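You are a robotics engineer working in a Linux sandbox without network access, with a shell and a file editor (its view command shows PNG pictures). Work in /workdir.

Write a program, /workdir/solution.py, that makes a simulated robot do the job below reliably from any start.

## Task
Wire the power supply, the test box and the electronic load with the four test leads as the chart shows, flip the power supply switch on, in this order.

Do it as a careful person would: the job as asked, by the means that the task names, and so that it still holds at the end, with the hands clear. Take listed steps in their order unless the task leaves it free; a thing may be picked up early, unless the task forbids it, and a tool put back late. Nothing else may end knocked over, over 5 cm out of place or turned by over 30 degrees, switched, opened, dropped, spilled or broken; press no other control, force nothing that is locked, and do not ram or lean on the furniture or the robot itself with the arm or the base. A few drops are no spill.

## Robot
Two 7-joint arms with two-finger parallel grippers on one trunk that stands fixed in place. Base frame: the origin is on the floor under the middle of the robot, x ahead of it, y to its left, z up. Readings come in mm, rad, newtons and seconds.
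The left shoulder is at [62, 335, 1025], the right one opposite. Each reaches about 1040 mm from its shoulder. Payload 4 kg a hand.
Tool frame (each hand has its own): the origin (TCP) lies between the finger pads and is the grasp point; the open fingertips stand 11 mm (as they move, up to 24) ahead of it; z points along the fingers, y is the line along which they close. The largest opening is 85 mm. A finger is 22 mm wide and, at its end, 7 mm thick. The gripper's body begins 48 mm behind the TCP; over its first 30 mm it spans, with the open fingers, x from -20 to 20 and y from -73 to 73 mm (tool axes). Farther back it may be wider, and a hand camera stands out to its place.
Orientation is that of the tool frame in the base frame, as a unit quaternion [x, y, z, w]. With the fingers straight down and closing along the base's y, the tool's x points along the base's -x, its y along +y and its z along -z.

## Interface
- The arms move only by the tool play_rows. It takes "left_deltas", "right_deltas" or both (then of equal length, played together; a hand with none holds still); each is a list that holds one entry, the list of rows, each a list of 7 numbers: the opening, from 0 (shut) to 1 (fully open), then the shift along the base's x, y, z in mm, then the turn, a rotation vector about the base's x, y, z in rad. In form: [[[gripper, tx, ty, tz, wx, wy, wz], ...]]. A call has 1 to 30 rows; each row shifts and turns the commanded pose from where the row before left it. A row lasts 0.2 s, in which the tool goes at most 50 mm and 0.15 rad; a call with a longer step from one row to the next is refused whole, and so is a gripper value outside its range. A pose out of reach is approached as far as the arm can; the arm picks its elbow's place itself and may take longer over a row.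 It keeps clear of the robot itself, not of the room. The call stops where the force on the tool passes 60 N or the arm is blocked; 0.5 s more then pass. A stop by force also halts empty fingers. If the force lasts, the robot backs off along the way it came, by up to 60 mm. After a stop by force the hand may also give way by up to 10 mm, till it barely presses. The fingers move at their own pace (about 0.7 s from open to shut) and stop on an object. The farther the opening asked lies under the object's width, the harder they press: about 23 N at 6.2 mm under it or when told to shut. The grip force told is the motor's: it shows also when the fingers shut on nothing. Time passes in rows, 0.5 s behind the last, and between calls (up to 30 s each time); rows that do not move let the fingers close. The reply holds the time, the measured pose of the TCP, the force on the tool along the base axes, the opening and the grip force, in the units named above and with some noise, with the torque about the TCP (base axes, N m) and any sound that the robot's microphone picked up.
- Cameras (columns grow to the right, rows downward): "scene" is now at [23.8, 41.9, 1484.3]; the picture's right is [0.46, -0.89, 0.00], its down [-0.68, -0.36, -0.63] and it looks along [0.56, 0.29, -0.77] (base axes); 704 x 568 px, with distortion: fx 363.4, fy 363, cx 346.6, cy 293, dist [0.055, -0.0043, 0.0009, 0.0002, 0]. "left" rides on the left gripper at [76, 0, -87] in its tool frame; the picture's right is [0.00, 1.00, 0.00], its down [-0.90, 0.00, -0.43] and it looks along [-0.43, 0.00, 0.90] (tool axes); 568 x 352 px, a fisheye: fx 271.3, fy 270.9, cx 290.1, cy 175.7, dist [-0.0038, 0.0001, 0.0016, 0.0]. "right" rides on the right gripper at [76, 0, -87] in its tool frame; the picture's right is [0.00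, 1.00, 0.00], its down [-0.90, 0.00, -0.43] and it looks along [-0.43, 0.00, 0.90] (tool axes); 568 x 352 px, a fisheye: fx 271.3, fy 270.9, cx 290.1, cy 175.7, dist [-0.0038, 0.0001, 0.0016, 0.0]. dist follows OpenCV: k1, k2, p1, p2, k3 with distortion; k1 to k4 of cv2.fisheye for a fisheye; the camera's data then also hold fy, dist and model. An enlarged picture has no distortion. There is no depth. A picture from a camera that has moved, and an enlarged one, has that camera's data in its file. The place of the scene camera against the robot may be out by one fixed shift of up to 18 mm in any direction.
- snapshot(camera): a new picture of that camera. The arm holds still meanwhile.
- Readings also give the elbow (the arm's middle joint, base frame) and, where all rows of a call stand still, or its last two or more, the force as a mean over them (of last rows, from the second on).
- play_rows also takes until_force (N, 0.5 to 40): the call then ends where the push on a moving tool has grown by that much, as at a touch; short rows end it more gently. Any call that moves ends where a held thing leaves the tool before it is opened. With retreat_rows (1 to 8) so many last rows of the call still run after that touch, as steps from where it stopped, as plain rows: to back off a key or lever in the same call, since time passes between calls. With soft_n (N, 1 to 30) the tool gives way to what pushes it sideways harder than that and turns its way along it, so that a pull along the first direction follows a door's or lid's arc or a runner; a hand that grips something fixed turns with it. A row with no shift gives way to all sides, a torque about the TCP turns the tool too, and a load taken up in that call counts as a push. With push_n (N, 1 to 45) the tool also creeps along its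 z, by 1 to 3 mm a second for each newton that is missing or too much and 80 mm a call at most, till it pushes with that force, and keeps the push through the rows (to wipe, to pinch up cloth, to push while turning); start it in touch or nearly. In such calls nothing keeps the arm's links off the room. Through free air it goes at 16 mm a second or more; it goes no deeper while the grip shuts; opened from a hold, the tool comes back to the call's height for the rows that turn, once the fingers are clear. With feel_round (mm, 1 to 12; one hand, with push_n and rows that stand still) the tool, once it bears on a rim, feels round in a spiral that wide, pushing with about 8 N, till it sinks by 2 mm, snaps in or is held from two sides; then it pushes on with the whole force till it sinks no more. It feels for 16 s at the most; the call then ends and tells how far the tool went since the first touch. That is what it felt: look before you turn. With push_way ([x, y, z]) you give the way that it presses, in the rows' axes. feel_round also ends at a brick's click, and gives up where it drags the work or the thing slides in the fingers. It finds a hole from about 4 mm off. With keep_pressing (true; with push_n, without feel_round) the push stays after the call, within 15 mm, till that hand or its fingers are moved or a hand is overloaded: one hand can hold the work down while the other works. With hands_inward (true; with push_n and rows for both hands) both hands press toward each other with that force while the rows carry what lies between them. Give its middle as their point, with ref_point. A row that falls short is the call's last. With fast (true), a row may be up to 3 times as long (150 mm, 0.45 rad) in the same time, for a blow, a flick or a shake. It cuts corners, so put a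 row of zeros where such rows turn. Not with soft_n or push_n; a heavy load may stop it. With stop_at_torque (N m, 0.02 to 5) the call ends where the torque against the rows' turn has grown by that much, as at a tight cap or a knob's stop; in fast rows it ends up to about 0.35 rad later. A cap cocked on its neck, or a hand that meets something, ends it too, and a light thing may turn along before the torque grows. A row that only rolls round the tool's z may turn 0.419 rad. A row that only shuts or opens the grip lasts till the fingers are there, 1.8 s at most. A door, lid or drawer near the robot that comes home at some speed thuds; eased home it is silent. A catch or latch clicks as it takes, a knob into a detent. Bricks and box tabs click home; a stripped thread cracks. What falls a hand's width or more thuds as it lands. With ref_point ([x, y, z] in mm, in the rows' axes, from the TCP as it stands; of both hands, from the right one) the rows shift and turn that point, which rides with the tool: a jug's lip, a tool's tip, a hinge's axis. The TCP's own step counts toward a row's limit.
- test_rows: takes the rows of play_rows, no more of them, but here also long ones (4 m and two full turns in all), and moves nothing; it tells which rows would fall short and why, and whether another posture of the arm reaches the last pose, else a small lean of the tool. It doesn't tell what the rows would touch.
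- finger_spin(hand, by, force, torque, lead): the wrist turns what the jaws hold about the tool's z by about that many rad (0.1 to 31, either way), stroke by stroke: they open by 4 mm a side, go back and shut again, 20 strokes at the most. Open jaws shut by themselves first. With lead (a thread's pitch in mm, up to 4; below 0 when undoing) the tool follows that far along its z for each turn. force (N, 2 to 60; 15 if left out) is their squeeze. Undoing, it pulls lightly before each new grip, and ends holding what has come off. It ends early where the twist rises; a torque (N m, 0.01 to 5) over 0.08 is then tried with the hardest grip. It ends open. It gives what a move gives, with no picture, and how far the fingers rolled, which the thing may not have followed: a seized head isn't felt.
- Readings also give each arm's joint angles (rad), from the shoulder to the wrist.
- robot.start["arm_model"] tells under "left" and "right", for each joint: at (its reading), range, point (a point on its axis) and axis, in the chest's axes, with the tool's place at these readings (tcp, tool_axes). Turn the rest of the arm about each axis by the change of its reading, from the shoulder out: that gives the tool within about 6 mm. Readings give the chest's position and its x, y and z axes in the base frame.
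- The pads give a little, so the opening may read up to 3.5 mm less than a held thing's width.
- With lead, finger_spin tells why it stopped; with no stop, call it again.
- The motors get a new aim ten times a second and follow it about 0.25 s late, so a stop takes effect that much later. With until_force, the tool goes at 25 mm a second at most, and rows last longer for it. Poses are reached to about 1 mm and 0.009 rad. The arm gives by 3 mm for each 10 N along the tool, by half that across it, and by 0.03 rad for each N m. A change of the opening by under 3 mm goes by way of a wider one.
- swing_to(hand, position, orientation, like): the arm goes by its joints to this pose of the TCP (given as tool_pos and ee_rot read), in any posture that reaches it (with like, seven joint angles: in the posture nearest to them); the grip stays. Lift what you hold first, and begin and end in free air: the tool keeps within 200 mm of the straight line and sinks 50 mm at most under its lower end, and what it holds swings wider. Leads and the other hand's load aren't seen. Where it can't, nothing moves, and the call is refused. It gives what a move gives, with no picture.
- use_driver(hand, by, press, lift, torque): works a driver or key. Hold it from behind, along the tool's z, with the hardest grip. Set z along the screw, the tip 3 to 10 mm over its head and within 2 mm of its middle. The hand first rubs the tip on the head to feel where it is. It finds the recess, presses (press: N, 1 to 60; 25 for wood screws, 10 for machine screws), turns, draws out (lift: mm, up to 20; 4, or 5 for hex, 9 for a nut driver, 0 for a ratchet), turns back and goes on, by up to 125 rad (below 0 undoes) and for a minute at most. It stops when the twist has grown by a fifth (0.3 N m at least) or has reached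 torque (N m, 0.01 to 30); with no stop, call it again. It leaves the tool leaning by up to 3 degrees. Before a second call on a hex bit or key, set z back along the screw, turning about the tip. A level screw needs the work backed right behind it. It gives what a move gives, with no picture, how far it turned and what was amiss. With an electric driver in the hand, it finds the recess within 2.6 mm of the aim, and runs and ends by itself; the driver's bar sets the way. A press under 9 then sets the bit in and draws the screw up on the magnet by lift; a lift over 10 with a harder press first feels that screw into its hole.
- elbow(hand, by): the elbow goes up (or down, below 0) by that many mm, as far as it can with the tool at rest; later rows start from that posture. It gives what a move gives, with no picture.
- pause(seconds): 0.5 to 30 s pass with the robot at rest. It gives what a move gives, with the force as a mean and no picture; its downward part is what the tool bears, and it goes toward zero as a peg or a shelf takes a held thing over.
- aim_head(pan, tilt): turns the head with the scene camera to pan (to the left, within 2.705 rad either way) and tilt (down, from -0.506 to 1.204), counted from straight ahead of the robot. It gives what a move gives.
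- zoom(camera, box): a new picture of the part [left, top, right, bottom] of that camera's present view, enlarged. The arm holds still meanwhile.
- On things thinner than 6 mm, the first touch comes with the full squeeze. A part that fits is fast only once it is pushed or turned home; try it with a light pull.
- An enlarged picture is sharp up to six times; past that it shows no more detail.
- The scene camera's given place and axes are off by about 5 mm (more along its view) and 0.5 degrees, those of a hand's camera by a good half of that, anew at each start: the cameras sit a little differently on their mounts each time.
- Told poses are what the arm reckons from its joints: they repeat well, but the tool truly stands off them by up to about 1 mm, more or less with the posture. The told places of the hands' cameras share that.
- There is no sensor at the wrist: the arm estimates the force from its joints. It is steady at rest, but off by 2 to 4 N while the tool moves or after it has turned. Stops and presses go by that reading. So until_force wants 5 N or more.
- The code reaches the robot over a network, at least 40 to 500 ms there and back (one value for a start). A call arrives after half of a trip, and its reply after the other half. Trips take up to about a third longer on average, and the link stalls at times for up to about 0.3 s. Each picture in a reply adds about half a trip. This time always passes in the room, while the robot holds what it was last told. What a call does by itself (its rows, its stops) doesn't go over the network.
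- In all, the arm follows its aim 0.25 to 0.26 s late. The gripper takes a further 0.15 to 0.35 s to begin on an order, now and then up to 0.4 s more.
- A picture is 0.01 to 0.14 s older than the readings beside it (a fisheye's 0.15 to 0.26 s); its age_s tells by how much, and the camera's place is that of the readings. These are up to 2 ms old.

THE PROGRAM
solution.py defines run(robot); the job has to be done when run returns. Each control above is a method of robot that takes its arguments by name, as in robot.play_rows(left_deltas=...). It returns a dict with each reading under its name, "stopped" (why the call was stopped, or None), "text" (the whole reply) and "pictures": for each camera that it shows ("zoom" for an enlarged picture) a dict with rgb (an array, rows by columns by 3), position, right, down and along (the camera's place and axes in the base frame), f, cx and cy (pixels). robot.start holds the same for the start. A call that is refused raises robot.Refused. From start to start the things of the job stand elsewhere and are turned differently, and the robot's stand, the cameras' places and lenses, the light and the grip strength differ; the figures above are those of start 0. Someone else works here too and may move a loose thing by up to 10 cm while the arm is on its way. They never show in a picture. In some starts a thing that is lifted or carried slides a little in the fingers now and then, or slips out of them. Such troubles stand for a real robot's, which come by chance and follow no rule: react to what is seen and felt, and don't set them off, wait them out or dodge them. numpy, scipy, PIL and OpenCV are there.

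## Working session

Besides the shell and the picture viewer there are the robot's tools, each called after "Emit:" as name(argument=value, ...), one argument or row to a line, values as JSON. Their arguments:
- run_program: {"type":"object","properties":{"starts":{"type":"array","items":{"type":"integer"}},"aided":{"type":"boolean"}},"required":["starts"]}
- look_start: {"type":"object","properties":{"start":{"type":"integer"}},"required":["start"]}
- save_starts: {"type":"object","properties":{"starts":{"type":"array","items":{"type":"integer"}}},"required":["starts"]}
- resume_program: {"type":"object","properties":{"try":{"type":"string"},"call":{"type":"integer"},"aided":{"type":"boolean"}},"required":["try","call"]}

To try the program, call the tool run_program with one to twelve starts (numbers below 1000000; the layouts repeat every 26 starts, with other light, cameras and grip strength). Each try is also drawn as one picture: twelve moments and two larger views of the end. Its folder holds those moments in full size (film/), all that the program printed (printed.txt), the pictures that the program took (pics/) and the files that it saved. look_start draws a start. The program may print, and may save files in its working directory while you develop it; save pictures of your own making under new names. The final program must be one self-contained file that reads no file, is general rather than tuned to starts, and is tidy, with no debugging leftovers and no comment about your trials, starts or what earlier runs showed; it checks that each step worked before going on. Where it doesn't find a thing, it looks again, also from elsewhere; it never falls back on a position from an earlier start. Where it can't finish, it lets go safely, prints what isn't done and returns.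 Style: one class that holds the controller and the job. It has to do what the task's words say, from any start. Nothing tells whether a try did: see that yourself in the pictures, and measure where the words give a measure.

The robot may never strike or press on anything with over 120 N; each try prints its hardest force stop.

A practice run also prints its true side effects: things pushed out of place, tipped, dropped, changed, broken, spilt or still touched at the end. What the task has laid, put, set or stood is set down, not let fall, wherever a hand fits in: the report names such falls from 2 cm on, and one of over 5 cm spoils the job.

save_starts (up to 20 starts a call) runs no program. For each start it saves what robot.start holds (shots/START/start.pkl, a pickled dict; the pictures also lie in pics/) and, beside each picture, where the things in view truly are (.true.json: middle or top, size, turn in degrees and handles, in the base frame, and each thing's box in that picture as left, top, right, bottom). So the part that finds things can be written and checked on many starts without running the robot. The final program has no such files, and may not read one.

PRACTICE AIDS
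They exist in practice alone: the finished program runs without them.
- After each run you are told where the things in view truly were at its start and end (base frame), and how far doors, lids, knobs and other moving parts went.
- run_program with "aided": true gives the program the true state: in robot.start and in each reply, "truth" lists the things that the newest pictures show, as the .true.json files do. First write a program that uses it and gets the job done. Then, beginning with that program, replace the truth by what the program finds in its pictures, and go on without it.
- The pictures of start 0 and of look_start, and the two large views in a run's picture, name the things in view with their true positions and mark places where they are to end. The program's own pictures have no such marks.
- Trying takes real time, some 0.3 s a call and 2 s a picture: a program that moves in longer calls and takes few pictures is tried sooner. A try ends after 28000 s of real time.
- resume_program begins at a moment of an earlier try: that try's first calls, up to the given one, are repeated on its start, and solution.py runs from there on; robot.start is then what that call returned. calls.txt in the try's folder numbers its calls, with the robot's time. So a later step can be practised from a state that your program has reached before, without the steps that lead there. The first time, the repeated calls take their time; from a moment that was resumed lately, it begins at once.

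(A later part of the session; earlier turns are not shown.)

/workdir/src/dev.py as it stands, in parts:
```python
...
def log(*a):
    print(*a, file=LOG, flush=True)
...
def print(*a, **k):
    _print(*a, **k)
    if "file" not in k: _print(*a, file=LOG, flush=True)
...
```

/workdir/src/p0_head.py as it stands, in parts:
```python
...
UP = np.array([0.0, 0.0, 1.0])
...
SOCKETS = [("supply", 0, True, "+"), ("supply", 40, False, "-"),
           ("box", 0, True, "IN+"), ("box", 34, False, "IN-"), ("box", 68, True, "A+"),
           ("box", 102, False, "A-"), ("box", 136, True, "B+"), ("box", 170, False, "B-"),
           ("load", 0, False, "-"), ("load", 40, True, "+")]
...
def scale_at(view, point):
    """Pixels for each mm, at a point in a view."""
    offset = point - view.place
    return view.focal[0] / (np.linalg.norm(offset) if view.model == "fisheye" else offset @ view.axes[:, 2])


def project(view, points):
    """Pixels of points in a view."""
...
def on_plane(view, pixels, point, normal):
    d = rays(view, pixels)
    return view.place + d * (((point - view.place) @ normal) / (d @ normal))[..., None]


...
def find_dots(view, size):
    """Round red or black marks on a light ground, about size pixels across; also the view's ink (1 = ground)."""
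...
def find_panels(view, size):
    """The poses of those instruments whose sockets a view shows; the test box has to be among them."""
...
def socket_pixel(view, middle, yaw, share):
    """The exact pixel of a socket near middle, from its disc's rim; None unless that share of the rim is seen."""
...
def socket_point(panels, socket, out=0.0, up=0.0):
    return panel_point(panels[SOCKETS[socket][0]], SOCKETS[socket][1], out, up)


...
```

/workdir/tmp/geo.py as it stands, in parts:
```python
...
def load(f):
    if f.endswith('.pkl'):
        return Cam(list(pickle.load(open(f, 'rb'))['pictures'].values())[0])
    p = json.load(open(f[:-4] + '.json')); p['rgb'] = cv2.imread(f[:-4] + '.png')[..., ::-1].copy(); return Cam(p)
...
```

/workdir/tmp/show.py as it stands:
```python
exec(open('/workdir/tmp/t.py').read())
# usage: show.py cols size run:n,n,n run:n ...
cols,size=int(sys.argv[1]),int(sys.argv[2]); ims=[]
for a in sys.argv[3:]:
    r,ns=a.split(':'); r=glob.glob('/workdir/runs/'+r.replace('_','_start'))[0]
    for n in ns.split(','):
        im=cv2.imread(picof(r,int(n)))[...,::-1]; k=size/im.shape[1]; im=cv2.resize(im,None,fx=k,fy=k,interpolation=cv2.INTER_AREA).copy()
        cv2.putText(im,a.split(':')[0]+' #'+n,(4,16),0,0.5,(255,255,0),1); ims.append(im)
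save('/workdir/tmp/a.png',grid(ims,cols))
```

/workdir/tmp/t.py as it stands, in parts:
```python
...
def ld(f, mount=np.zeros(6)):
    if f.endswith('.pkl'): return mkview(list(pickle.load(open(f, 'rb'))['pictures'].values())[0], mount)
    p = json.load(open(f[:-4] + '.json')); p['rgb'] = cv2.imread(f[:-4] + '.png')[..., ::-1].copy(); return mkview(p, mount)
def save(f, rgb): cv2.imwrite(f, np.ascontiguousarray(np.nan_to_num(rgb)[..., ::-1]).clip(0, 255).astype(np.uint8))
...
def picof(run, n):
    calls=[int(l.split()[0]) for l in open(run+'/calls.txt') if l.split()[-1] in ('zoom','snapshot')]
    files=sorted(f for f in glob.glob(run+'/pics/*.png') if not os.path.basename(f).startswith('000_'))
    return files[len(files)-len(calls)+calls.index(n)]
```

View /workdir/tmp/a.png

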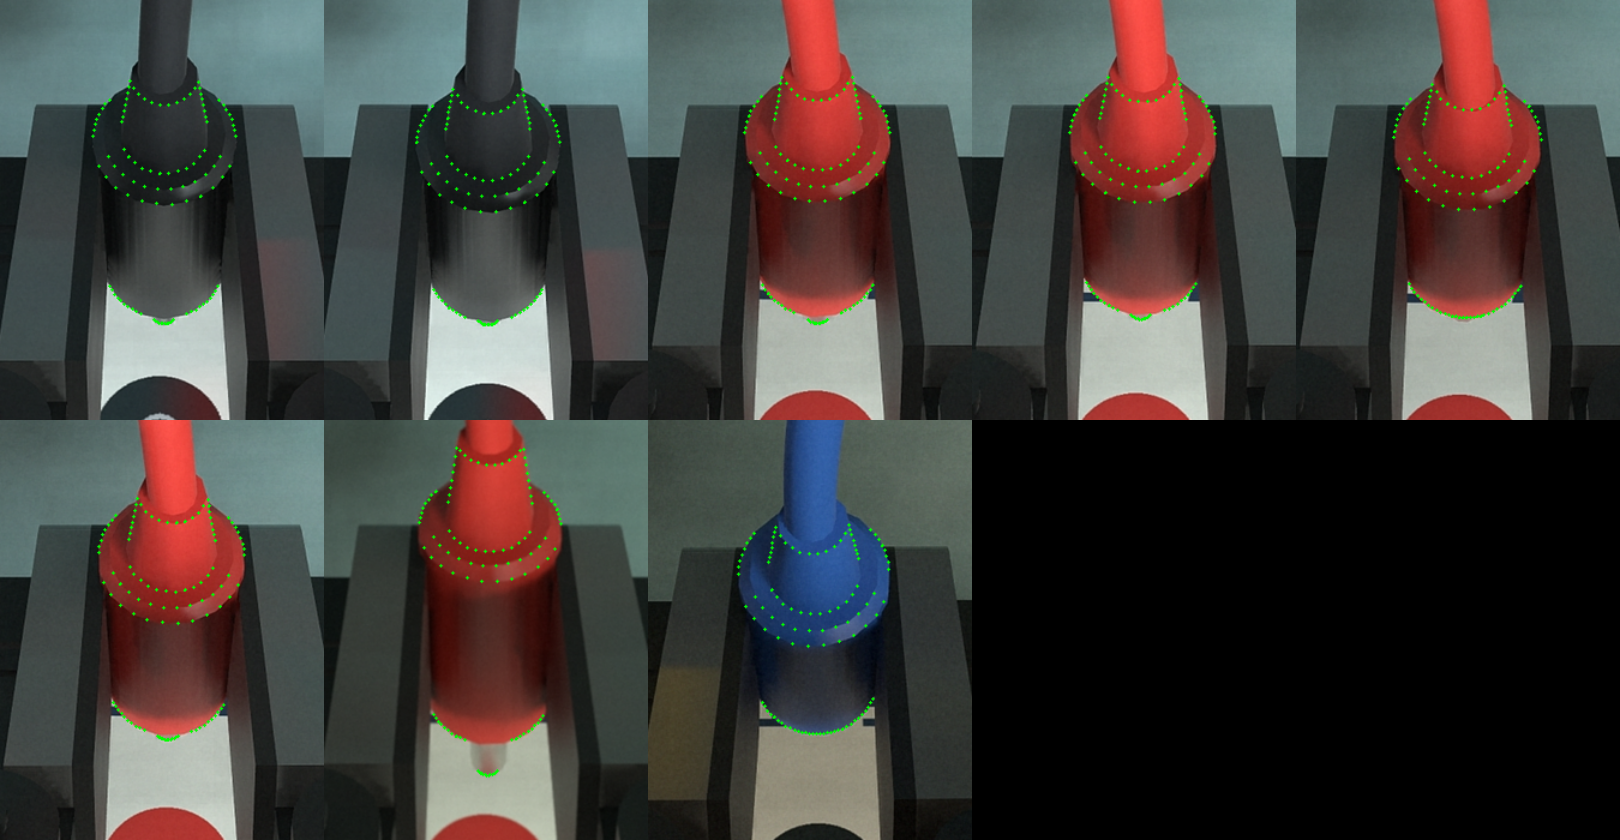

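```bash
cd /workdir && cat > tmp/push.py <<'EOF'
import re,sys,glob
for r in sum([sorted(glob.glob('runs/'+x+'*')) for x in sys.argv[1].split(',')],[]):
    L=open(r+'/log.txt').read().split('\n'); cur=None; out=[]
    for i,l in enumerate(L):
        if 'PLUG_IN' in l: cur=l.split()[-1]
        if 'entered gap' in l:
            g=float(l.split('gap')[1].split()[0]); seq=[]; snap=''
            for m in L[i+1:]:
                if 'snap' in m: seq.append('S')
                elif m.startswith('      gap'): seq.append('%.0f'%-float(re.findall(r'-?[\d.]+',m)[1]))
                elif 'grip' in m: break
            if len(seq)>1: out.append('%s%s(%.0f):%s'%('*' if g>20 else '',cur,g,','.join(seq[:-1])))
    print(r[5:],' '.join(out))
EOF
python3 tmp/push.py 011,012; for s in 0 1 2 4 7 8 9 12 13 14 20 22; do echo $s $(grep -E "sighted" runs/012_start$s/log.txt | awk '{print NF-1}' | paste -sd,) $(grep -E "calib| box .*err" runs/012_start$s/log.txt | sed 's/ box.*err/err/' | cut -c1-70); done
```

```text
011_start14 2(6):8,9,13,11,S,11
011_start3 2(5):6,9,10,11,S,12 3(5):S,8 1(6):7,10,S,8 0(2):7,8,8
011_start5 2(6):8,10,S,7 3(5):4,8,S,6 1(6):8,11,S,8 0(7):8,11,12,S,9 7(6):7,9,8,S,8 6(6):7,9,8,S,7 9(6):7,10,S,7 8(3):5,6,7
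012_start0 *2(33):4,7,10,11,14,14,13,15,17,18,20 3(2):4,6,8,10,14,17,15 3(2):1,4
012_start1 *1(39):6,8,10,10,12,12,14,19,22,27 *1(33):6,10,13,16,22,26 *1(32):9,11,14,19,S,20 0(5):8,12,11,S,12,16 *2(32):8,10,14,12,S,15
012_start12 *1(33):8,11,14,17,20,23 *1(30):6,11,15,19,22,26 *1(30):8,10,13,16,20,22,S,25 0(7):7,11,S,10,13 *2(32):5,9,13,17,21,20,20,21,22,21,22
012_start13 *2(32):7,9,12,12,S,15 3(8):6,10,S,8,11,16 *1(34):5,7,10,13,16,19,22,28 0(7):6,10,S,8,12
012_start14 *2(33):6,10,13,17,19,18,19,20,20,S,20 3(1):0 *1(30):6,10,13,15,18,20,S,19
012_start2 *1(34):8,11,14,18,21,24 *1(33):6,9,14,17,21,24 *1(32):6,10,13,16,21,24 *2(31):7,10,13,16,19,20,20,19,21,21,22
012_start20 *2(32):8,11,16,19,21,21,22,22,23,24 *1(30):8,11,14,18,23,25 2(2):2,2
012_start22 *2(31):6,10,12,15,18,18,20,18,19,21,21 2(11):6,10,15,19,24 3(1):0,4,8 3(-0):1,5,10
012_start4 *1(32):9,11,12,S,11,16 0(8):8,12,S,11,11,14 3(9):8,13,S,11,12 *2(33):6,11,15,17,21,22,21,23,23
012_start7 *2(31):7,9,12,S,10,15 3(4):6,10,S,8,10,15 *1(32):7,11,15,19,21,23,25 *1(30):7,10,15,19,21,18,S,21 0(4):5,8,12,S,9,13 *9(31):9,11,13,16,19,24 *9(32):10,12,16,18,20,24 *9(32):8,11,14,16,18,24
012_start8 
012_start9 *2(30):6,10,15,19,22,19,20,21,S,21 2(5):8,12,17,20,24 3(2):-1,2 3(1):-0,3
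0 6,5,7,5 calib n 23 mount [-0.9 4.1 0.4] [-0. -0.1 0.3] misfit 0.08 err [0. 0.3 0.6] -0.3
1 6,5,7,6 calib n 24 mount [ 0.7 0.4 -0.3] [-0.2 -0.3 0.2] misfit 0.09 err [-0.4 0.4 -1.1] -0.1
2 7,6,7,4 calib n 24 mount [ 0.2 0.7 -0.8] [-0. 0.1 -0.1] misfit 0.18 err [-0. 1. -3.6] -0.2
4 7,7,8,6 calib n 28 mount [-1.3 -0.1 2.5] [0.2 0.2 0.1] misfit 0.22 err [ 0.3 0. -3. ] 0.6
7 4,1,4,2,6,6,6,5 calib n 10 mount [ 0.7 -0.4 -1.6] [ 0.1 0. -0. ] misfit 0.07 err [-1.2 2.3 -0.8] -0.1 calib n 23 mount [ 1. 0.7 -3.2] [ 0.1 0.2 -0.1] misfit 0.15 err [ 0.8 -0.3 0.4] -0.0
8 1,3,1,1,2 calib n 6 mount [ 1.4 -0.3 0.1] [0.1 0. 0. ] misfit 0.02 err [-0.3 -1. -6.2] -0.1
9 7,6,7,6 calib n 26 mount [ 0.1 2.7 -2.9] [-0.3 -0.6 0.3] misfit 0.15 err [-0. -0.8 -0.4] 0.3
12 7,6,7,6 calib n 26 mount [ 3.1 0.8 -0.1] [ 0. -0.6 -0. ] misfit 0.32 err [-0.2 0.4 -2.2] 0.1
13 7,5,7,6 calib n 25 mount [-0.9 -0.4 7.2] [-0.1 0.4 0.2] misfit 0.20 err [-0.3 -0.8 -1.6] -0.0
14 7,6,7,6 calib n 26 mount [ 0.4 -4. -0.2] [ 0.2 -0.1 0.1] misfit 0.16 err [ 0.2 0.9 -1.7] -0.2
20 7,6,7,5 calib n 25 mount [-0.6 -3.7 -0.8] [ 0.1 -0.2 0. ] misfit 0.08 err [-0.3 0.5 -1. ] 0.1
22 7,6,7,6 calib n 26 mount [-0.5 1.4 -1.5] [-0.1 0. 0. ] misfit 0.07 err [-1.3 -1.3 -1.3] 0.2
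```

```bash
cd /workdir && python3 tmp/show.py 4 400 012_8:12,14,16,18 012_4:54,124,142 012_1:14
```

```text
(no output)
```

View /workdir/tmp/a.png

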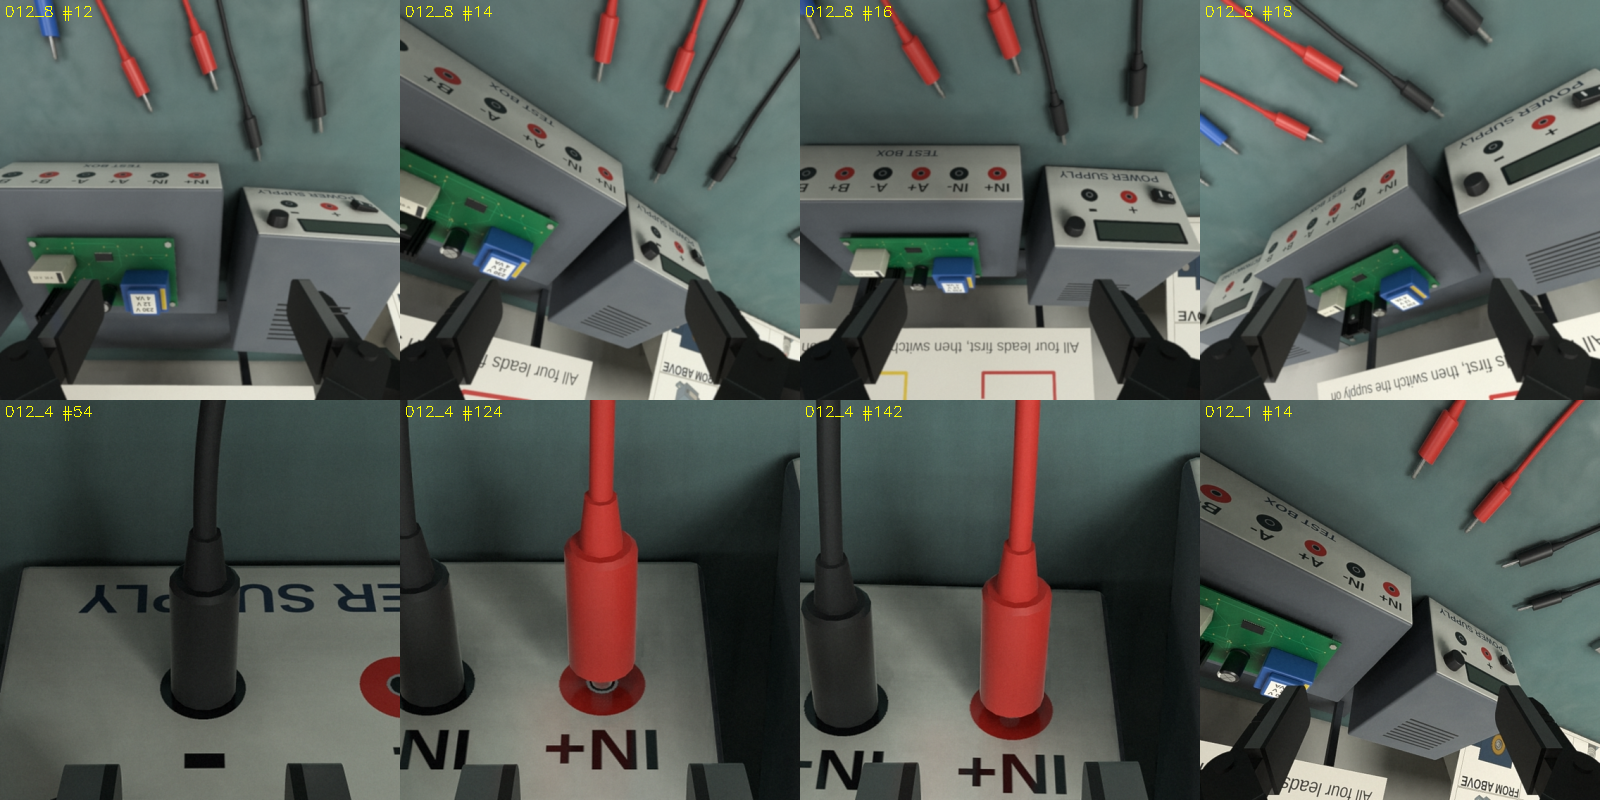

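```bash
cd /workdir && cat > tmp/sight.py <<'EOF'
exec(open('/workdir/tmp/t.py').read())
for s in (8,7,12,4):
    r=f'runs/012_start{s}'; f=sorted(glob.glob(r+'/see_*.pkl'))[0]; d=pickle.load(open(f,'rb'))
    for p in d['panels'].values(): p.origin[2]=782
    for n in (12,14,16,18):
        v=ld(picof(r,n),d['mount']); P=d['panels']
        middle = on_plane(v, np.array(v.rgb.shape[1::-1]) / 2, P["box"].origin, UP); size=17*scale_at(v,middle)
        dots=find_dots(v,size)[0]; out=[]
        for k,(ins,_,red,_) in enumerate(SOCKETS[:8]):
            e=socket_point(P,k); c=[x for x in dots if x.red==red and np.linalg.norm(x.pixel-project(v,e))<.9*size]
            if not c: out.append('-'); continue
            near=on_plane(v,c[0].pixel,e,v.axes[:,2]); px=socket_pixel(v,near,P[ins].yaw,0.6)
            out.append('x' if px is None else '%.1f'%(np.linalg.norm(px-c[0].pixel)/scale_at(v,e)))
        print(s,n,'%.0f'%size,*out)
v=ld(picof('runs/012_start8',16)); save('tmp/a.png',cv2.resize(v.rgb[200:340,100:540],None,fx=3,fy=3,interpolation=cv2.INTER_CUBIC))
EOF
python3 tmp/sight.py
```

```text
8 12 25 0.2 0.3 - 0.5 - 0.6 - 0.3
8 14 25 - 0.7 0.2 0.1 0.2 0.3 - -
8 16 25 0.0 0.1 0.1 0.1 0.1 0.2 0.1 -
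8 18 25 0.3 0.2 0.1 0.3 0.3 0.4 - -
7 12 25 0.2 0.2 0.2 0.2 0.2 0.8 0.2 -
7 14 25 0.5 0.2 0.2 0.1 0.2 0.2 0.2 -
7 16 25 0.1 0.1 0.1 0.2 0.1 0.1 0.1 0.1
7 18 25 0.2 0.1 0.1 0.1 0.1 0.2 - 0.3
12 12 27 0.1 0.2 0.1 0.1 0.1 0.3 0.3 -
12 14 27 0.2 0.2 0.2 0.2 0.2 0.2 - -
12 16 28 0.1 0.2 0.1 0.1 0.1 0.1 0.1 -
12 18 27 0.2 0.2 0.1 0.2 0.1 0.2 - -
4 12 27 0.2 0.1 0.2 0.1 0.3 0.1 0.2 -
4 14 27 0.8 0.1 0.2 0.2 0.2 0.2 0.3 -
4 16 28 0.1 0.1 0.1 0.1 0.1 0.1 0.1 0.0
4 18 27 0.2 0.1 0.3 0.1 0.1 0.3 - -
```

View /workdir/tmp/a.png

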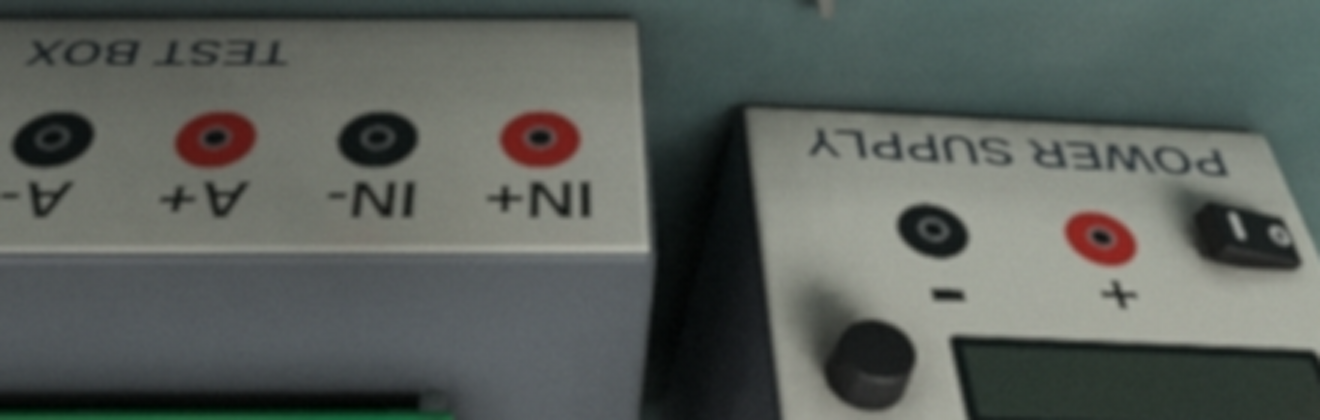

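```bash
cd /workdir && for s in 0 1 2 4 7 8 9 12 13 14 20 22; do echo $s $(grep -E "^    box" runs/012_start$s/log.txt | head -2| cut -c8-32); done; cat > tmp/e9.py <<'EOF'
exec(open('/workdir/tmp/t.py').read())
for s in (7,8):
    v=ld(picof(f'runs/012_start{s}',10)); print(find_panels(v,17*271/290).keys(), len(find_dots(v,17*271/290)[0]))
EOF
python3 tmp/e9.py; sed -n '/PICK black/,$p' runs/012_start13/log.txt | grep -B8 -m1 "cannot get" | cut -c1-110; grep -n "see \[" runs/012_start13/log.txt | sed -n 9,13p; sed -n '/calib/,$p' runs/012_start0/log.txt | grep -E "see|^      (red|black)|PICK|PLUG_IN|SOCKET" | head -24 | cut -c1-110
```

```text
0 [588.9 516.5 794.3] 44.1 [579.7 523.3 782.6] 44.7
1 [637.8 66.3 798.1] -0.7 [629.6 60.4 780.9] -0.1
2 [665.5 12.8 795.5] -0.6 [677. 13. 778.4] -0.2
4 [697.7 61.9 798. ] -3.6 [703.4 66. 779. ] -3.4
7 [615. 152.9 798. ] -0.0 [628.8 162.3 781.2] -0.1
8 [680.5 49.2 797. ] -0.0 [679.7 59. 775.8] -0.1
9 [666.5 62.7 797.4] 2.8 [672.1 55.5 781.6] 2.3
12 [675.4 50.8 799.8] 0.2 [679.8 60.4 779.8] 0.1
13 [677.8 120.6 776.5] -0.3 [679.7 109.2 780.4] -0.0
14 [685.4 55.6 790.6] 0.2 [680.2 60.9 780.3] -0.2
20 [691.5 45.4 790.8] 0.1 [679.7 60.5 781. ] 0.1
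22 [702.7 50.5 783.8] 2.1 [703.8 56. 780.7] 2.2
dict_keys([]) 21
dict_keys([]) 17
      gap 1.1 [-12.5   0.8   5.8]
      gap 1.1 [ 1.1 -0.9  1.1]
[#147 t202 left] grip 21.0 -> 21.7 0.1 [667.6 244.9 801.8] [0.3 0.1 0.7]
      gap 19.8 [-1.6 -0.3  0.2]
[#151 t205 left] SOCKET 0 gap -0.8 q 0.73 true [ 0.1  0.  -1.6] 90
[#153 t208 left] see [624.2 405.  744.8] 165
      black 0.62 [596.  551.2 744.8] 172 crowd 1.00 err [-104.1  342.8  -36.2] 175
[#153 t208 left] PICK black [596.  551.2 744.8]
Trying again: the left hand cannot get to [619. 548. 835.].
110:[#121 t166 left] see [559.9  63.  744.8] 165
112:[#123 t169 left] see [561.8 403.  744.8] 165
115:[#126 t173 left] see [621.2 164.5 744.8] 50
138:[#153 t208 left] see [624.2 405.  744.8] 165
142:[#159 t224 left] see [609.8 549.3 744.8] 165
[#20 t34 left] see [458.7 470.8 747. ] 165
      black 0.83 [428.8 588.4 747. ] 67 crowd 0.00 err [-0.  -1.7  1. ] 0
      black 0.77 [487.6 569.3 747. ] 67 crowd 0.00 err [-0.3 -1.5  1. ] 0
      red 0.94 [549.4 414.7 747. ] 47 crowd 0.04 err [-0.3 -0.3  1. ] -1
      red 0.94 [502.3 457.6 747. ] 55 crowd 0.00 err [-0.3 -0.2  1. ] 0
[#20 t34 left] PICK red [502.3 457.6 747. ]
[#23 t37 left] see [494.3 446.1 747. ] 50
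      red 0.92 [501.9 457.5 747. ] 55 crowd 0.00 err [-0.7  0.1  1. ] 0
[#27 t44 left] PLUG_IN 2
[#37 t58 left] SOCKET 2 gap 5.6 q 0.72 true [ 5.2 -0.3  0.6] 90
[#57 t85 left] SOCKET 2 gap -1.8 q 0.30 true [-6.1 -2.8  0.6] 91
[#59 t87 left] see [481.8 512.1 747. ] 165
      black 0.80 [428.4 588.  747. ] 67 crowd 0.03 err [-0.6 -1.4  1. ] 0
      black 0.77 [487.1 569.  747. ] 67 crowd 0.00 err [-0.7 -1.2  1. ] 0
      red 0.90 [551.2 413.  747. ] 53 crowd 0.01 err [-0.9 -0.5 -0. ] -2
[#61 t89 left] see [458.7 470.8 747. ] 165
      black 0.83 [428.6 587.9 747. ] 67 crowd 0.01 err [-0.6 -1.7  1. ] 0
      black 0.79 [487.3 568.7 747. ] 67 crowd 0.00 err [-0.9 -1.4  1. ] 0
      red 0.94 [551.3 412.7 747. ] 53 crowd 0.02 err [-1.1 -0.7 -0. ] -2
[#63 t92 left] see [577.  348.7 747. ] 165
      red 0.94 [551.8 413.7 747. ] 54 crowd 0.05 err [ 0.  -0.6 -0. ] -1
[#65 t95 left] see [340.4 592.8 747. ] 165
      black 0.76 [427.4 588.7 747. ] 66 crowd 0.00 err [-0.4 -0.3  1. ] -1
      black 0.74 [325.6 682.6 747. ] -100 crowd 0.15 err [ 46.3 130.2   1. ] -167
```

```bash
cd /workdir && ls && wc -l src/* && cat build.sh && cat src/p0_head.py
```

```text
__pycache__
build.sh
pics
runs
shots
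solution.py
src
start0
tmp
  116 src/dev.py
  290 src/p0_head.py
  162 src/p1_plug.py
  484 src/p2_job.py
 1052 total
#!/bin/sh
cd /workdir
if [ "$1" = dev ]; then cat src/p*.py src/dev.py > solution.py; else cat src/p*.py > solution.py; fi
python3 -m py_compile solution.py && wc -l solution.py
"""Wire the power supply, the test box and the electronic load as the chart shows, then switch the supply on.

Lengths are in mm and angles in rad, in the robot's base frame. A plug's pose is the middle of its barrel's
front face and the way its pin points. A panel's pose is its leftmost socket and the heading into the panel.
"""
import itertools
from types import SimpleNamespace

import cv2
import numpy as np
from scipy.optimize import least_squares
from scipy.spatial.transform import Rotation

UP = np.array([0.0, 0.0, 1.0])
SIDE = {"left": 1, "right": -1}

# The ten sockets from left to right, as on the chart: instrument, place along its panel, red or not, label.
SOCKETS = [("supply", 0, True, "+"), ("supply", 40, False, "-"),
           ("box", 0, True, "IN+"), ("box", 34, False, "IN-"), ("box", 68, True, "A+"),
           ("box", 102, False, "A-"), ("box", 136, True, "B+"), ("box", 170, False, "B-"),
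           ("load", 0, False, "-"), ("load", 40, True, "+")]
HOUSINGS = {"supply": (-54, 82, 104), "box": (-23, 193, 122), "load": (-42, 94, 104)}  # from, to, height
SOCKET_HEIGHT, SOCKET_RADIUS = 42.0, 8.5
UNDER_KNOB = 1           # the socket next to the supply's knob
ROCKER = -34.0           # the rocker's pivot along the supply's panel
PIN, BARREL, BOOT, PLUG_RADIUS = 16.0, 28.0, 10.0, 6.4

TILT = np.radians(20)    # the fingers slant forward so that the hand stays off the panels
HOLD = np.array([23.0, 0.0, -20.2])  # from the TCP to a held plug's front: ahead, to the left, up
FINGER_CORNER = np.array([-11.0, 0.0, 24.0])  # the shut fingertips' leading corner, in the tool's axes
FULL_OPENING, NARROW_OPENING = 85.0, 22.0
FINGER_EDGE = 0.1        # a hand camera sees the gripper beyond this slope below its middle
GIVE = 0.55              # of the arm, in mm for each newton along a plug
STANDOFF = PIN + 24      # from a panel to a held plug's front, for aiming


class Failed(Exception):
    """A step did not work."""


def unit(v):
    return v / np.linalg.norm(v, axis=-1, keepdims=True)


def wrap(angle):
    return (angle + np.pi) % (2 * np.pi) - np.pi


def level_axes(yaw):
    """Columns: ahead, to the left and up, for a heading."""
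    return Rotation.from_euler("z", yaw).as_matrix()


def tool_axes(yaw, tilt, lean=0.0):
    """Fingers down and slanted toward the heading, the camera behind them, the wrist leaned to the left."""
    return Rotation.from_euler("ZXY", [yaw, -lean, -tilt]).as_matrix() @ np.diag([-1.0, 1.0, -1.0])


def panel_point(panel, along, out=0.0, up=0.0):
    """The point so far to the right of a panel's first socket, in front of it and above it."""
    return panel.origin + level_axes(panel.yaw) @ np.array([-out, -along, up])


def make_view(picture):
    u, _, vt = np.linalg.svd(np.array([picture[k] for k in ("right", "down", "along")], float).T)
    return SimpleNamespace(rgb=np.asarray(picture["rgb"], np.float32), place=np.array(picture["position"], float),
                           axes=u @ vt, focal=np.array([picture["f"], picture.get("fy", picture["f"])]),
                           centre=np.array([picture["cx"], picture["cy"]]), model=picture.get("model"),
                           dist=np.array(picture.get("dist", []), float))


def remounted(view, error):
    """A view with its camera shifted and turned, in its own axes, by the error of its mount."""
    return SimpleNamespace(**{**vars(view), "place": view.place + view.axes @ error[:3],
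                              "axes": view.axes @ Rotation.from_rotvec(error[3:]).as_matrix()})


def scale_at(view, point):
    """Pixels for each mm, at a point in a view."""
    offset = point - view.place
    return view.focal[0] / (np.linalg.norm(offset) if view.model == "fisheye" else offset @ view.axes[:, 2])


def project(view, points):
    """Pixels of points in a view."""
    q = (np.asarray(points, float) - view.place) @ view.axes
    if view.model == "fisheye":
        radius = np.linalg.norm(q[..., :2], axis=-1, keepdims=True) + 1e-9
        t = np.arctan2(radius, q[..., 2:])
        flat = q[..., :2] / radius * t * (1 + sum(k * t ** (2 * i + 2) for i, k in enumerate(view.dist)))
    else:
        flat = q[..., :2] / np.maximum(q[..., 2:], 1e-3)
    return flat * view.focal + view.centre


def rays(view, pixels):
    """Unit directions through pixels of a view."""
    flat = (np.asarray(pixels, float) - view.centre) / view.focal
    if view.model == "fisheye":
        flat = cv2.fisheye.undistortPoints(flat.reshape(-1, 1, 2), np.eye(3), view.dist).reshape(flat.shape)
    return unit(np.concatenate([flat, np.ones_like(flat[..., :1])], -1) @ view.axes.T)


def on_plane(view, pixels, point, normal):
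    d = rays(view, pixels)
    return view.place + d * (((point - view.place) @ normal) / (d @ normal))[..., None]


def pick(image, pixels):
    """Values of an image at an array of pixels; nan outside it."""
    pixels = np.asarray(pixels, np.float32)
    grid = pixels.reshape(-1, pixels.shape[-2], 2)
    values = cv2.remap(image, grid, None, cv2.INTER_LINEAR, borderValue=(np.nan,) * 4)
    return values.reshape(pixels.shape[:-1] + image.shape[2:])


def disc(diameter):
    return cv2.getStructuringElement(cv2.MORPH_ELLIPSE, (int(diameter) | 1,) * 2)


def find_dots(view, size):
    """Round red or black marks on a light ground, about size pixels across; also the view's ink (1 = ground)."""
    image = cv2.GaussianBlur(view.rgb, (0, 0), 0.6)
    ground = cv2.morphologyEx(image, cv2.MORPH_CLOSE, np.ones((int(1.7 * size) | 1,) * 2, np.uint8))
    ink = (image + 1) / (ground + 1)
    dots = []
    for level in (0.55, 0.45, 0.65):
        mask = (ink.min(2) < level).astype(np.uint8)
        _, labels, stats, _ = cv2.connectedComponentsWithStats(1 - mask, connectivity=4)
        mask[stats[labels, cv2.CC_STAT_AREA] < 0.2 * size ** 2] = 1
        mask = cv2.morphologyEx(mask, cv2.MORPH_OPEN, disc(0.3 * size))
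        for outline in cv2.findContours(mask, cv2.RETR_LIST, cv2.CHAIN_APPROX_NONE)[0]:
            if len(outline) < 14:
                continue
            centre, (short, long), turn = cv2.fitEllipse(outline)
            fill = cv2.contourArea(outline) / (np.pi * short * long / 4 + 1e-6)
            if not (0.4 * size < long < 1.6 * size and short > 0.35 * long and fill > 0.9):
                continue
            if any(np.linalg.norm(d.pixel - centre) < long / 2 for d in dots):
                continue
            a = np.linspace(0, 2 * np.pi, 16, endpoint=False)
            rim = np.c_[(short + 1) * np.cos(a), (long + 1) * np.sin(a)] / 2 @ level_axes(np.radians(turn))[:2, :2].T
            inner, face, outer = (np.median(pick(ink, centre + k * rim), 0) for k in (0.08, 0.65, 1.4))
            if face[1] < 0.55 and outer.min() > 0.7:
                dots.append(SimpleNamespace(pixel=np.array(centre), size=long, red=face[0] > 1.8 * face[1] + 0.05,
                                            hollow=inner[0] < 0.75 * face[0]))
    return dots, ink


def find_rows(view, dots):
    """All runs of six evenly spaced dots on a line that go red, black, red, black, red, black."""
    if len(dots) < 6:
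        return []
    q = rays(view, [d.pixel for d in dots]) @ view.axes
    flat = q[:, :2] / q[:, 2:] * view.focal
    red = np.array([d.red for d in dots])
    rows = []
    for first, second in itertools.product(np.flatnonzero(red), np.flatnonzero(~red)):
        row = [first, second]
        if not 1.1 < np.linalg.norm(dots[first].pixel - dots[second].pixel) / dots[first].size < 3.2:
            continue
        while len(row) < 6:
            step = flat[row[-1]] - flat[row[-2]]
            off = (flat - flat[row[-1]] - step) @ np.array([step, [-step[1], step[0]]]).T / (step @ step)
            miss = np.hypot(off[:, 0] / 0.3, off[:, 1] / 0.1) + (red == red[row[-1]])
            if miss.min() >= 1:
                break
            row.append(miss.argmin())
        if len(row) == 6:
            rows.append([dots[i] for i in row])
    return rows


def find_panels(view, size):
    """The poses of those instruments whose sockets a view shows; the test box has to be among them."""
    dots, _ = find_dots(view, size)
    rows = [r for r in find_rows(view, dots) if sum(d.hollow for d in r[::2]) >= 2]
    if len(rows) != 1:
        return {}
    pixels = np.array([d.pixel for d in rows[0]])
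    places = [s[1] for s in SOCKETS if s[0] == "box"]
    ends = on_plane(view, pixels[[0, -1]], view.place - UP, UP) - view.place
    ends *= places[-1] / np.linalg.norm(ends[1] - ends[0])

    def pose(x):
        return SimpleNamespace(origin=x[:3], yaw=x[3])

    fit = least_squares(lambda x: (project(view, [panel_point(pose(x), a) for a in places]) - pixels).ravel(),
                        [*(view.place + ends[0]), np.arctan2(*(ends[1] - ends[0])[1::-1]) + np.pi / 2])
    if np.abs(fit.fun).max() > 0.15 * size:
        return {}
    panels = {"box": pose(fit.x)}
    spots = on_plane(view, [d.pixel for d in dots], fit.x[:3], UP)
    for i, j in itertools.permutations(range(len(dots)), 2):
        step = spots[j] - spots[i]
        yaw = np.arctan2(step[1], step[0]) + np.pi / 2
        deep, left, _ = (spots[i] - fit.x[:3]) @ level_axes(fit.x[3])
        if abs(np.linalg.norm(step) - 40) > 4 or abs(wrap(yaw - fit.x[3])) > 0.5 or abs(deep) > 100:
            continue
        if 70 < left < 300 and dots[i].red and dots[i].hollow and not dots[j].red:
            panels["supply"] = pose([spots[i][0], spots[i][1], spots[i][2], yaw] * np.ones(4))
        if 200 < -left < 430 and dots[j].red and dots[j].hollow and not dots[i].red:
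            panels["load"] = pose([spots[i][0], spots[i][1], spots[i][2], yaw] * np.ones(4))
    return panels


def read_chart(view, size):
    """The wiring that the chart in a view shows, as colour -> its two sockets; None if it is not readable."""
    dots, ink = find_dots(view, size)
    inks = {"red": (0.9, 0.2, 0.2), "yellow": (0.95, 0.8, 0.2), "blue": (0.2, 0.4, 0.9), "black": (0.2, 0.2, 0.2),
            None: (0.95, 0.95, 0.95)}
    for row in find_rows(view, dots):
        step = (row[-1].pixel - row[0].pixel) / 5
        frame = np.array([step, [-step[1], step[0]]])
        spots = [(d.pixel - row[0].pixel) @ frame.T / (step @ step) for d in dots]
        line = sorted((i for i, s in enumerate(spots) if abs(s[1]) < 0.2 and -5 < s[0] < 10), key=lambda i: spots[i][0])
        if [dots[i].red for i in line] != [s[2] for s in SOCKETS]:
            continue
        wiring = {}
        for socket, i in enumerate(line):
            paths = np.linspace(0.5, 1.3, 15)[:, None] * np.c_[np.linspace(-0.4, 0.4, 33), np.ones(33)][:, None]
            seen = np.nan_to_num(np.median(pick(ink, dots[i].pixel + paths @ frame), 1), nan=1.0)
            darkest = seen[seen.min(1).argmin()]
            colour = min(inks, key=lambda c: np.linalg.norm(darkest - inks[c]))
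            if colour:
                wiring.setdefault(colour, []).append(socket)
        if len(wiring) == 4 and all(len(ends) == 2 for ends in wiring.values()):
            return wiring
    return None


def socket_pixel(view, middle, yaw, share):
    """The exact pixel of a socket near middle, from its disc's rim; None unless that share of the rim is seen."""
    a = np.linspace(0, 2 * np.pi, 60, endpoint=False)
    spokes, radii = np.c_[np.cos(a), np.sin(a)], np.arange(5.0, 11.6, 0.1)
    across = np.array([-level_axes(yaw)[:, 1], UP])
    for _ in range(3):
        green = pick(view.rgb, project(view, middle + (spokes[:, None] * radii[:, None]) @ across))[..., 1]
        dark, light = green[:, :12].mean(1), np.max(green[:, 30:], 1)
        rise = green > ((dark + light) / 2)[:, None]
        good = (light > 1.6 * dark) & (light > 0.6 * np.nanmax([0, *light])) & ~rise[:, 0]
        if good.mean() < 0.6 * share:
            return None
        rim = spokes[good] * radii[rise[good].argmax(1)][:, None]
        fit = least_squares(lambda x: np.r_[np.linalg.norm(rim - x[:2], axis=1) - x[2], x[2] - SOCKET_RADIUS],
                            [0, 0, SOCKET_RADIUS], loss="cauchy", f_scale=0.2)
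        middle = middle + fit.x[:2] @ across
    if (np.abs(fit.fun) < 0.4).sum() < share * len(a) or abs(fit.x[2] - SOCKET_RADIUS) > 1:
        return None
    return project(view, middle)


def socket_point(panels, socket, out=0.0, up=0.0):
    return panel_point(panels[SOCKETS[socket][0]], SOCKETS[socket][1], out, up)


def sight_sockets(view, panels):
    """Socket -> its exact pixel, for those sockets that a view shows near their expected places."""
    middle = on_plane(view, np.array(view.rgb.shape[1::-1]) / 2, panels["box"].origin, UP)
    size = 2 * SOCKET_RADIUS * scale_at(view, middle)
    dots, pixels = find_dots(view, size)[0], {}
    for socket, (instrument, _, red, _) in enumerate(SOCKETS):
        expected = socket_point(panels, socket)
        for dot in dots:
            if dot.red == red and np.linalg.norm(dot.pixel - project(view, expected)) < 0.9 * size:
                near = on_plane(view, dot.pixel, expected, view.axes[:, 2])
                pixel = socket_pixel(view, near, panels[instrument].yaw, 0.6)
                if pixel is not None:
                    pixels[socket] = pixel
    return pixels


def calibrate(sightings, panels, mount):
    """The panels' poses and the mount's error that fit (view, socket, pixel) sightings best, and the misfit."""
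    names = list(panels)

    def poses(x):
        return {name: SimpleNamespace(origin=panels[name].origin * [1, 1, 0] + [*(x[7:9] + p[:2]), x[6]],
                                      yaw=panels[name].yaw + p[2]) for name, p in zip(names, x[9:].reshape(-1, 3))}

    def misfits(x):
        points = [socket_point(poses(x), socket) for _, socket, _ in sightings]
        return np.ravel([(project(remounted(view, x[:6]), point) - pixel) / scale_at(view, point)
                         for (view, _, pixel), point in zip(sightings, points)])

    guess = np.r_[mount, panels["box"].origin[2], np.zeros(2 + 3 * len(names))]
    doubt = np.r_[[4] * 3, [0.008] * 3, [30] * 3, [5, 5, 0.015] * len(names)]
    x = least_squares(lambda x: np.r_[misfits(x) / 0.3, (x - guess) / doubt], guess, loss="soft_l1", x_scale=doubt).x
    return poses(x), x[:6], np.sqrt(np.mean(misfits(x) ** 2))
```

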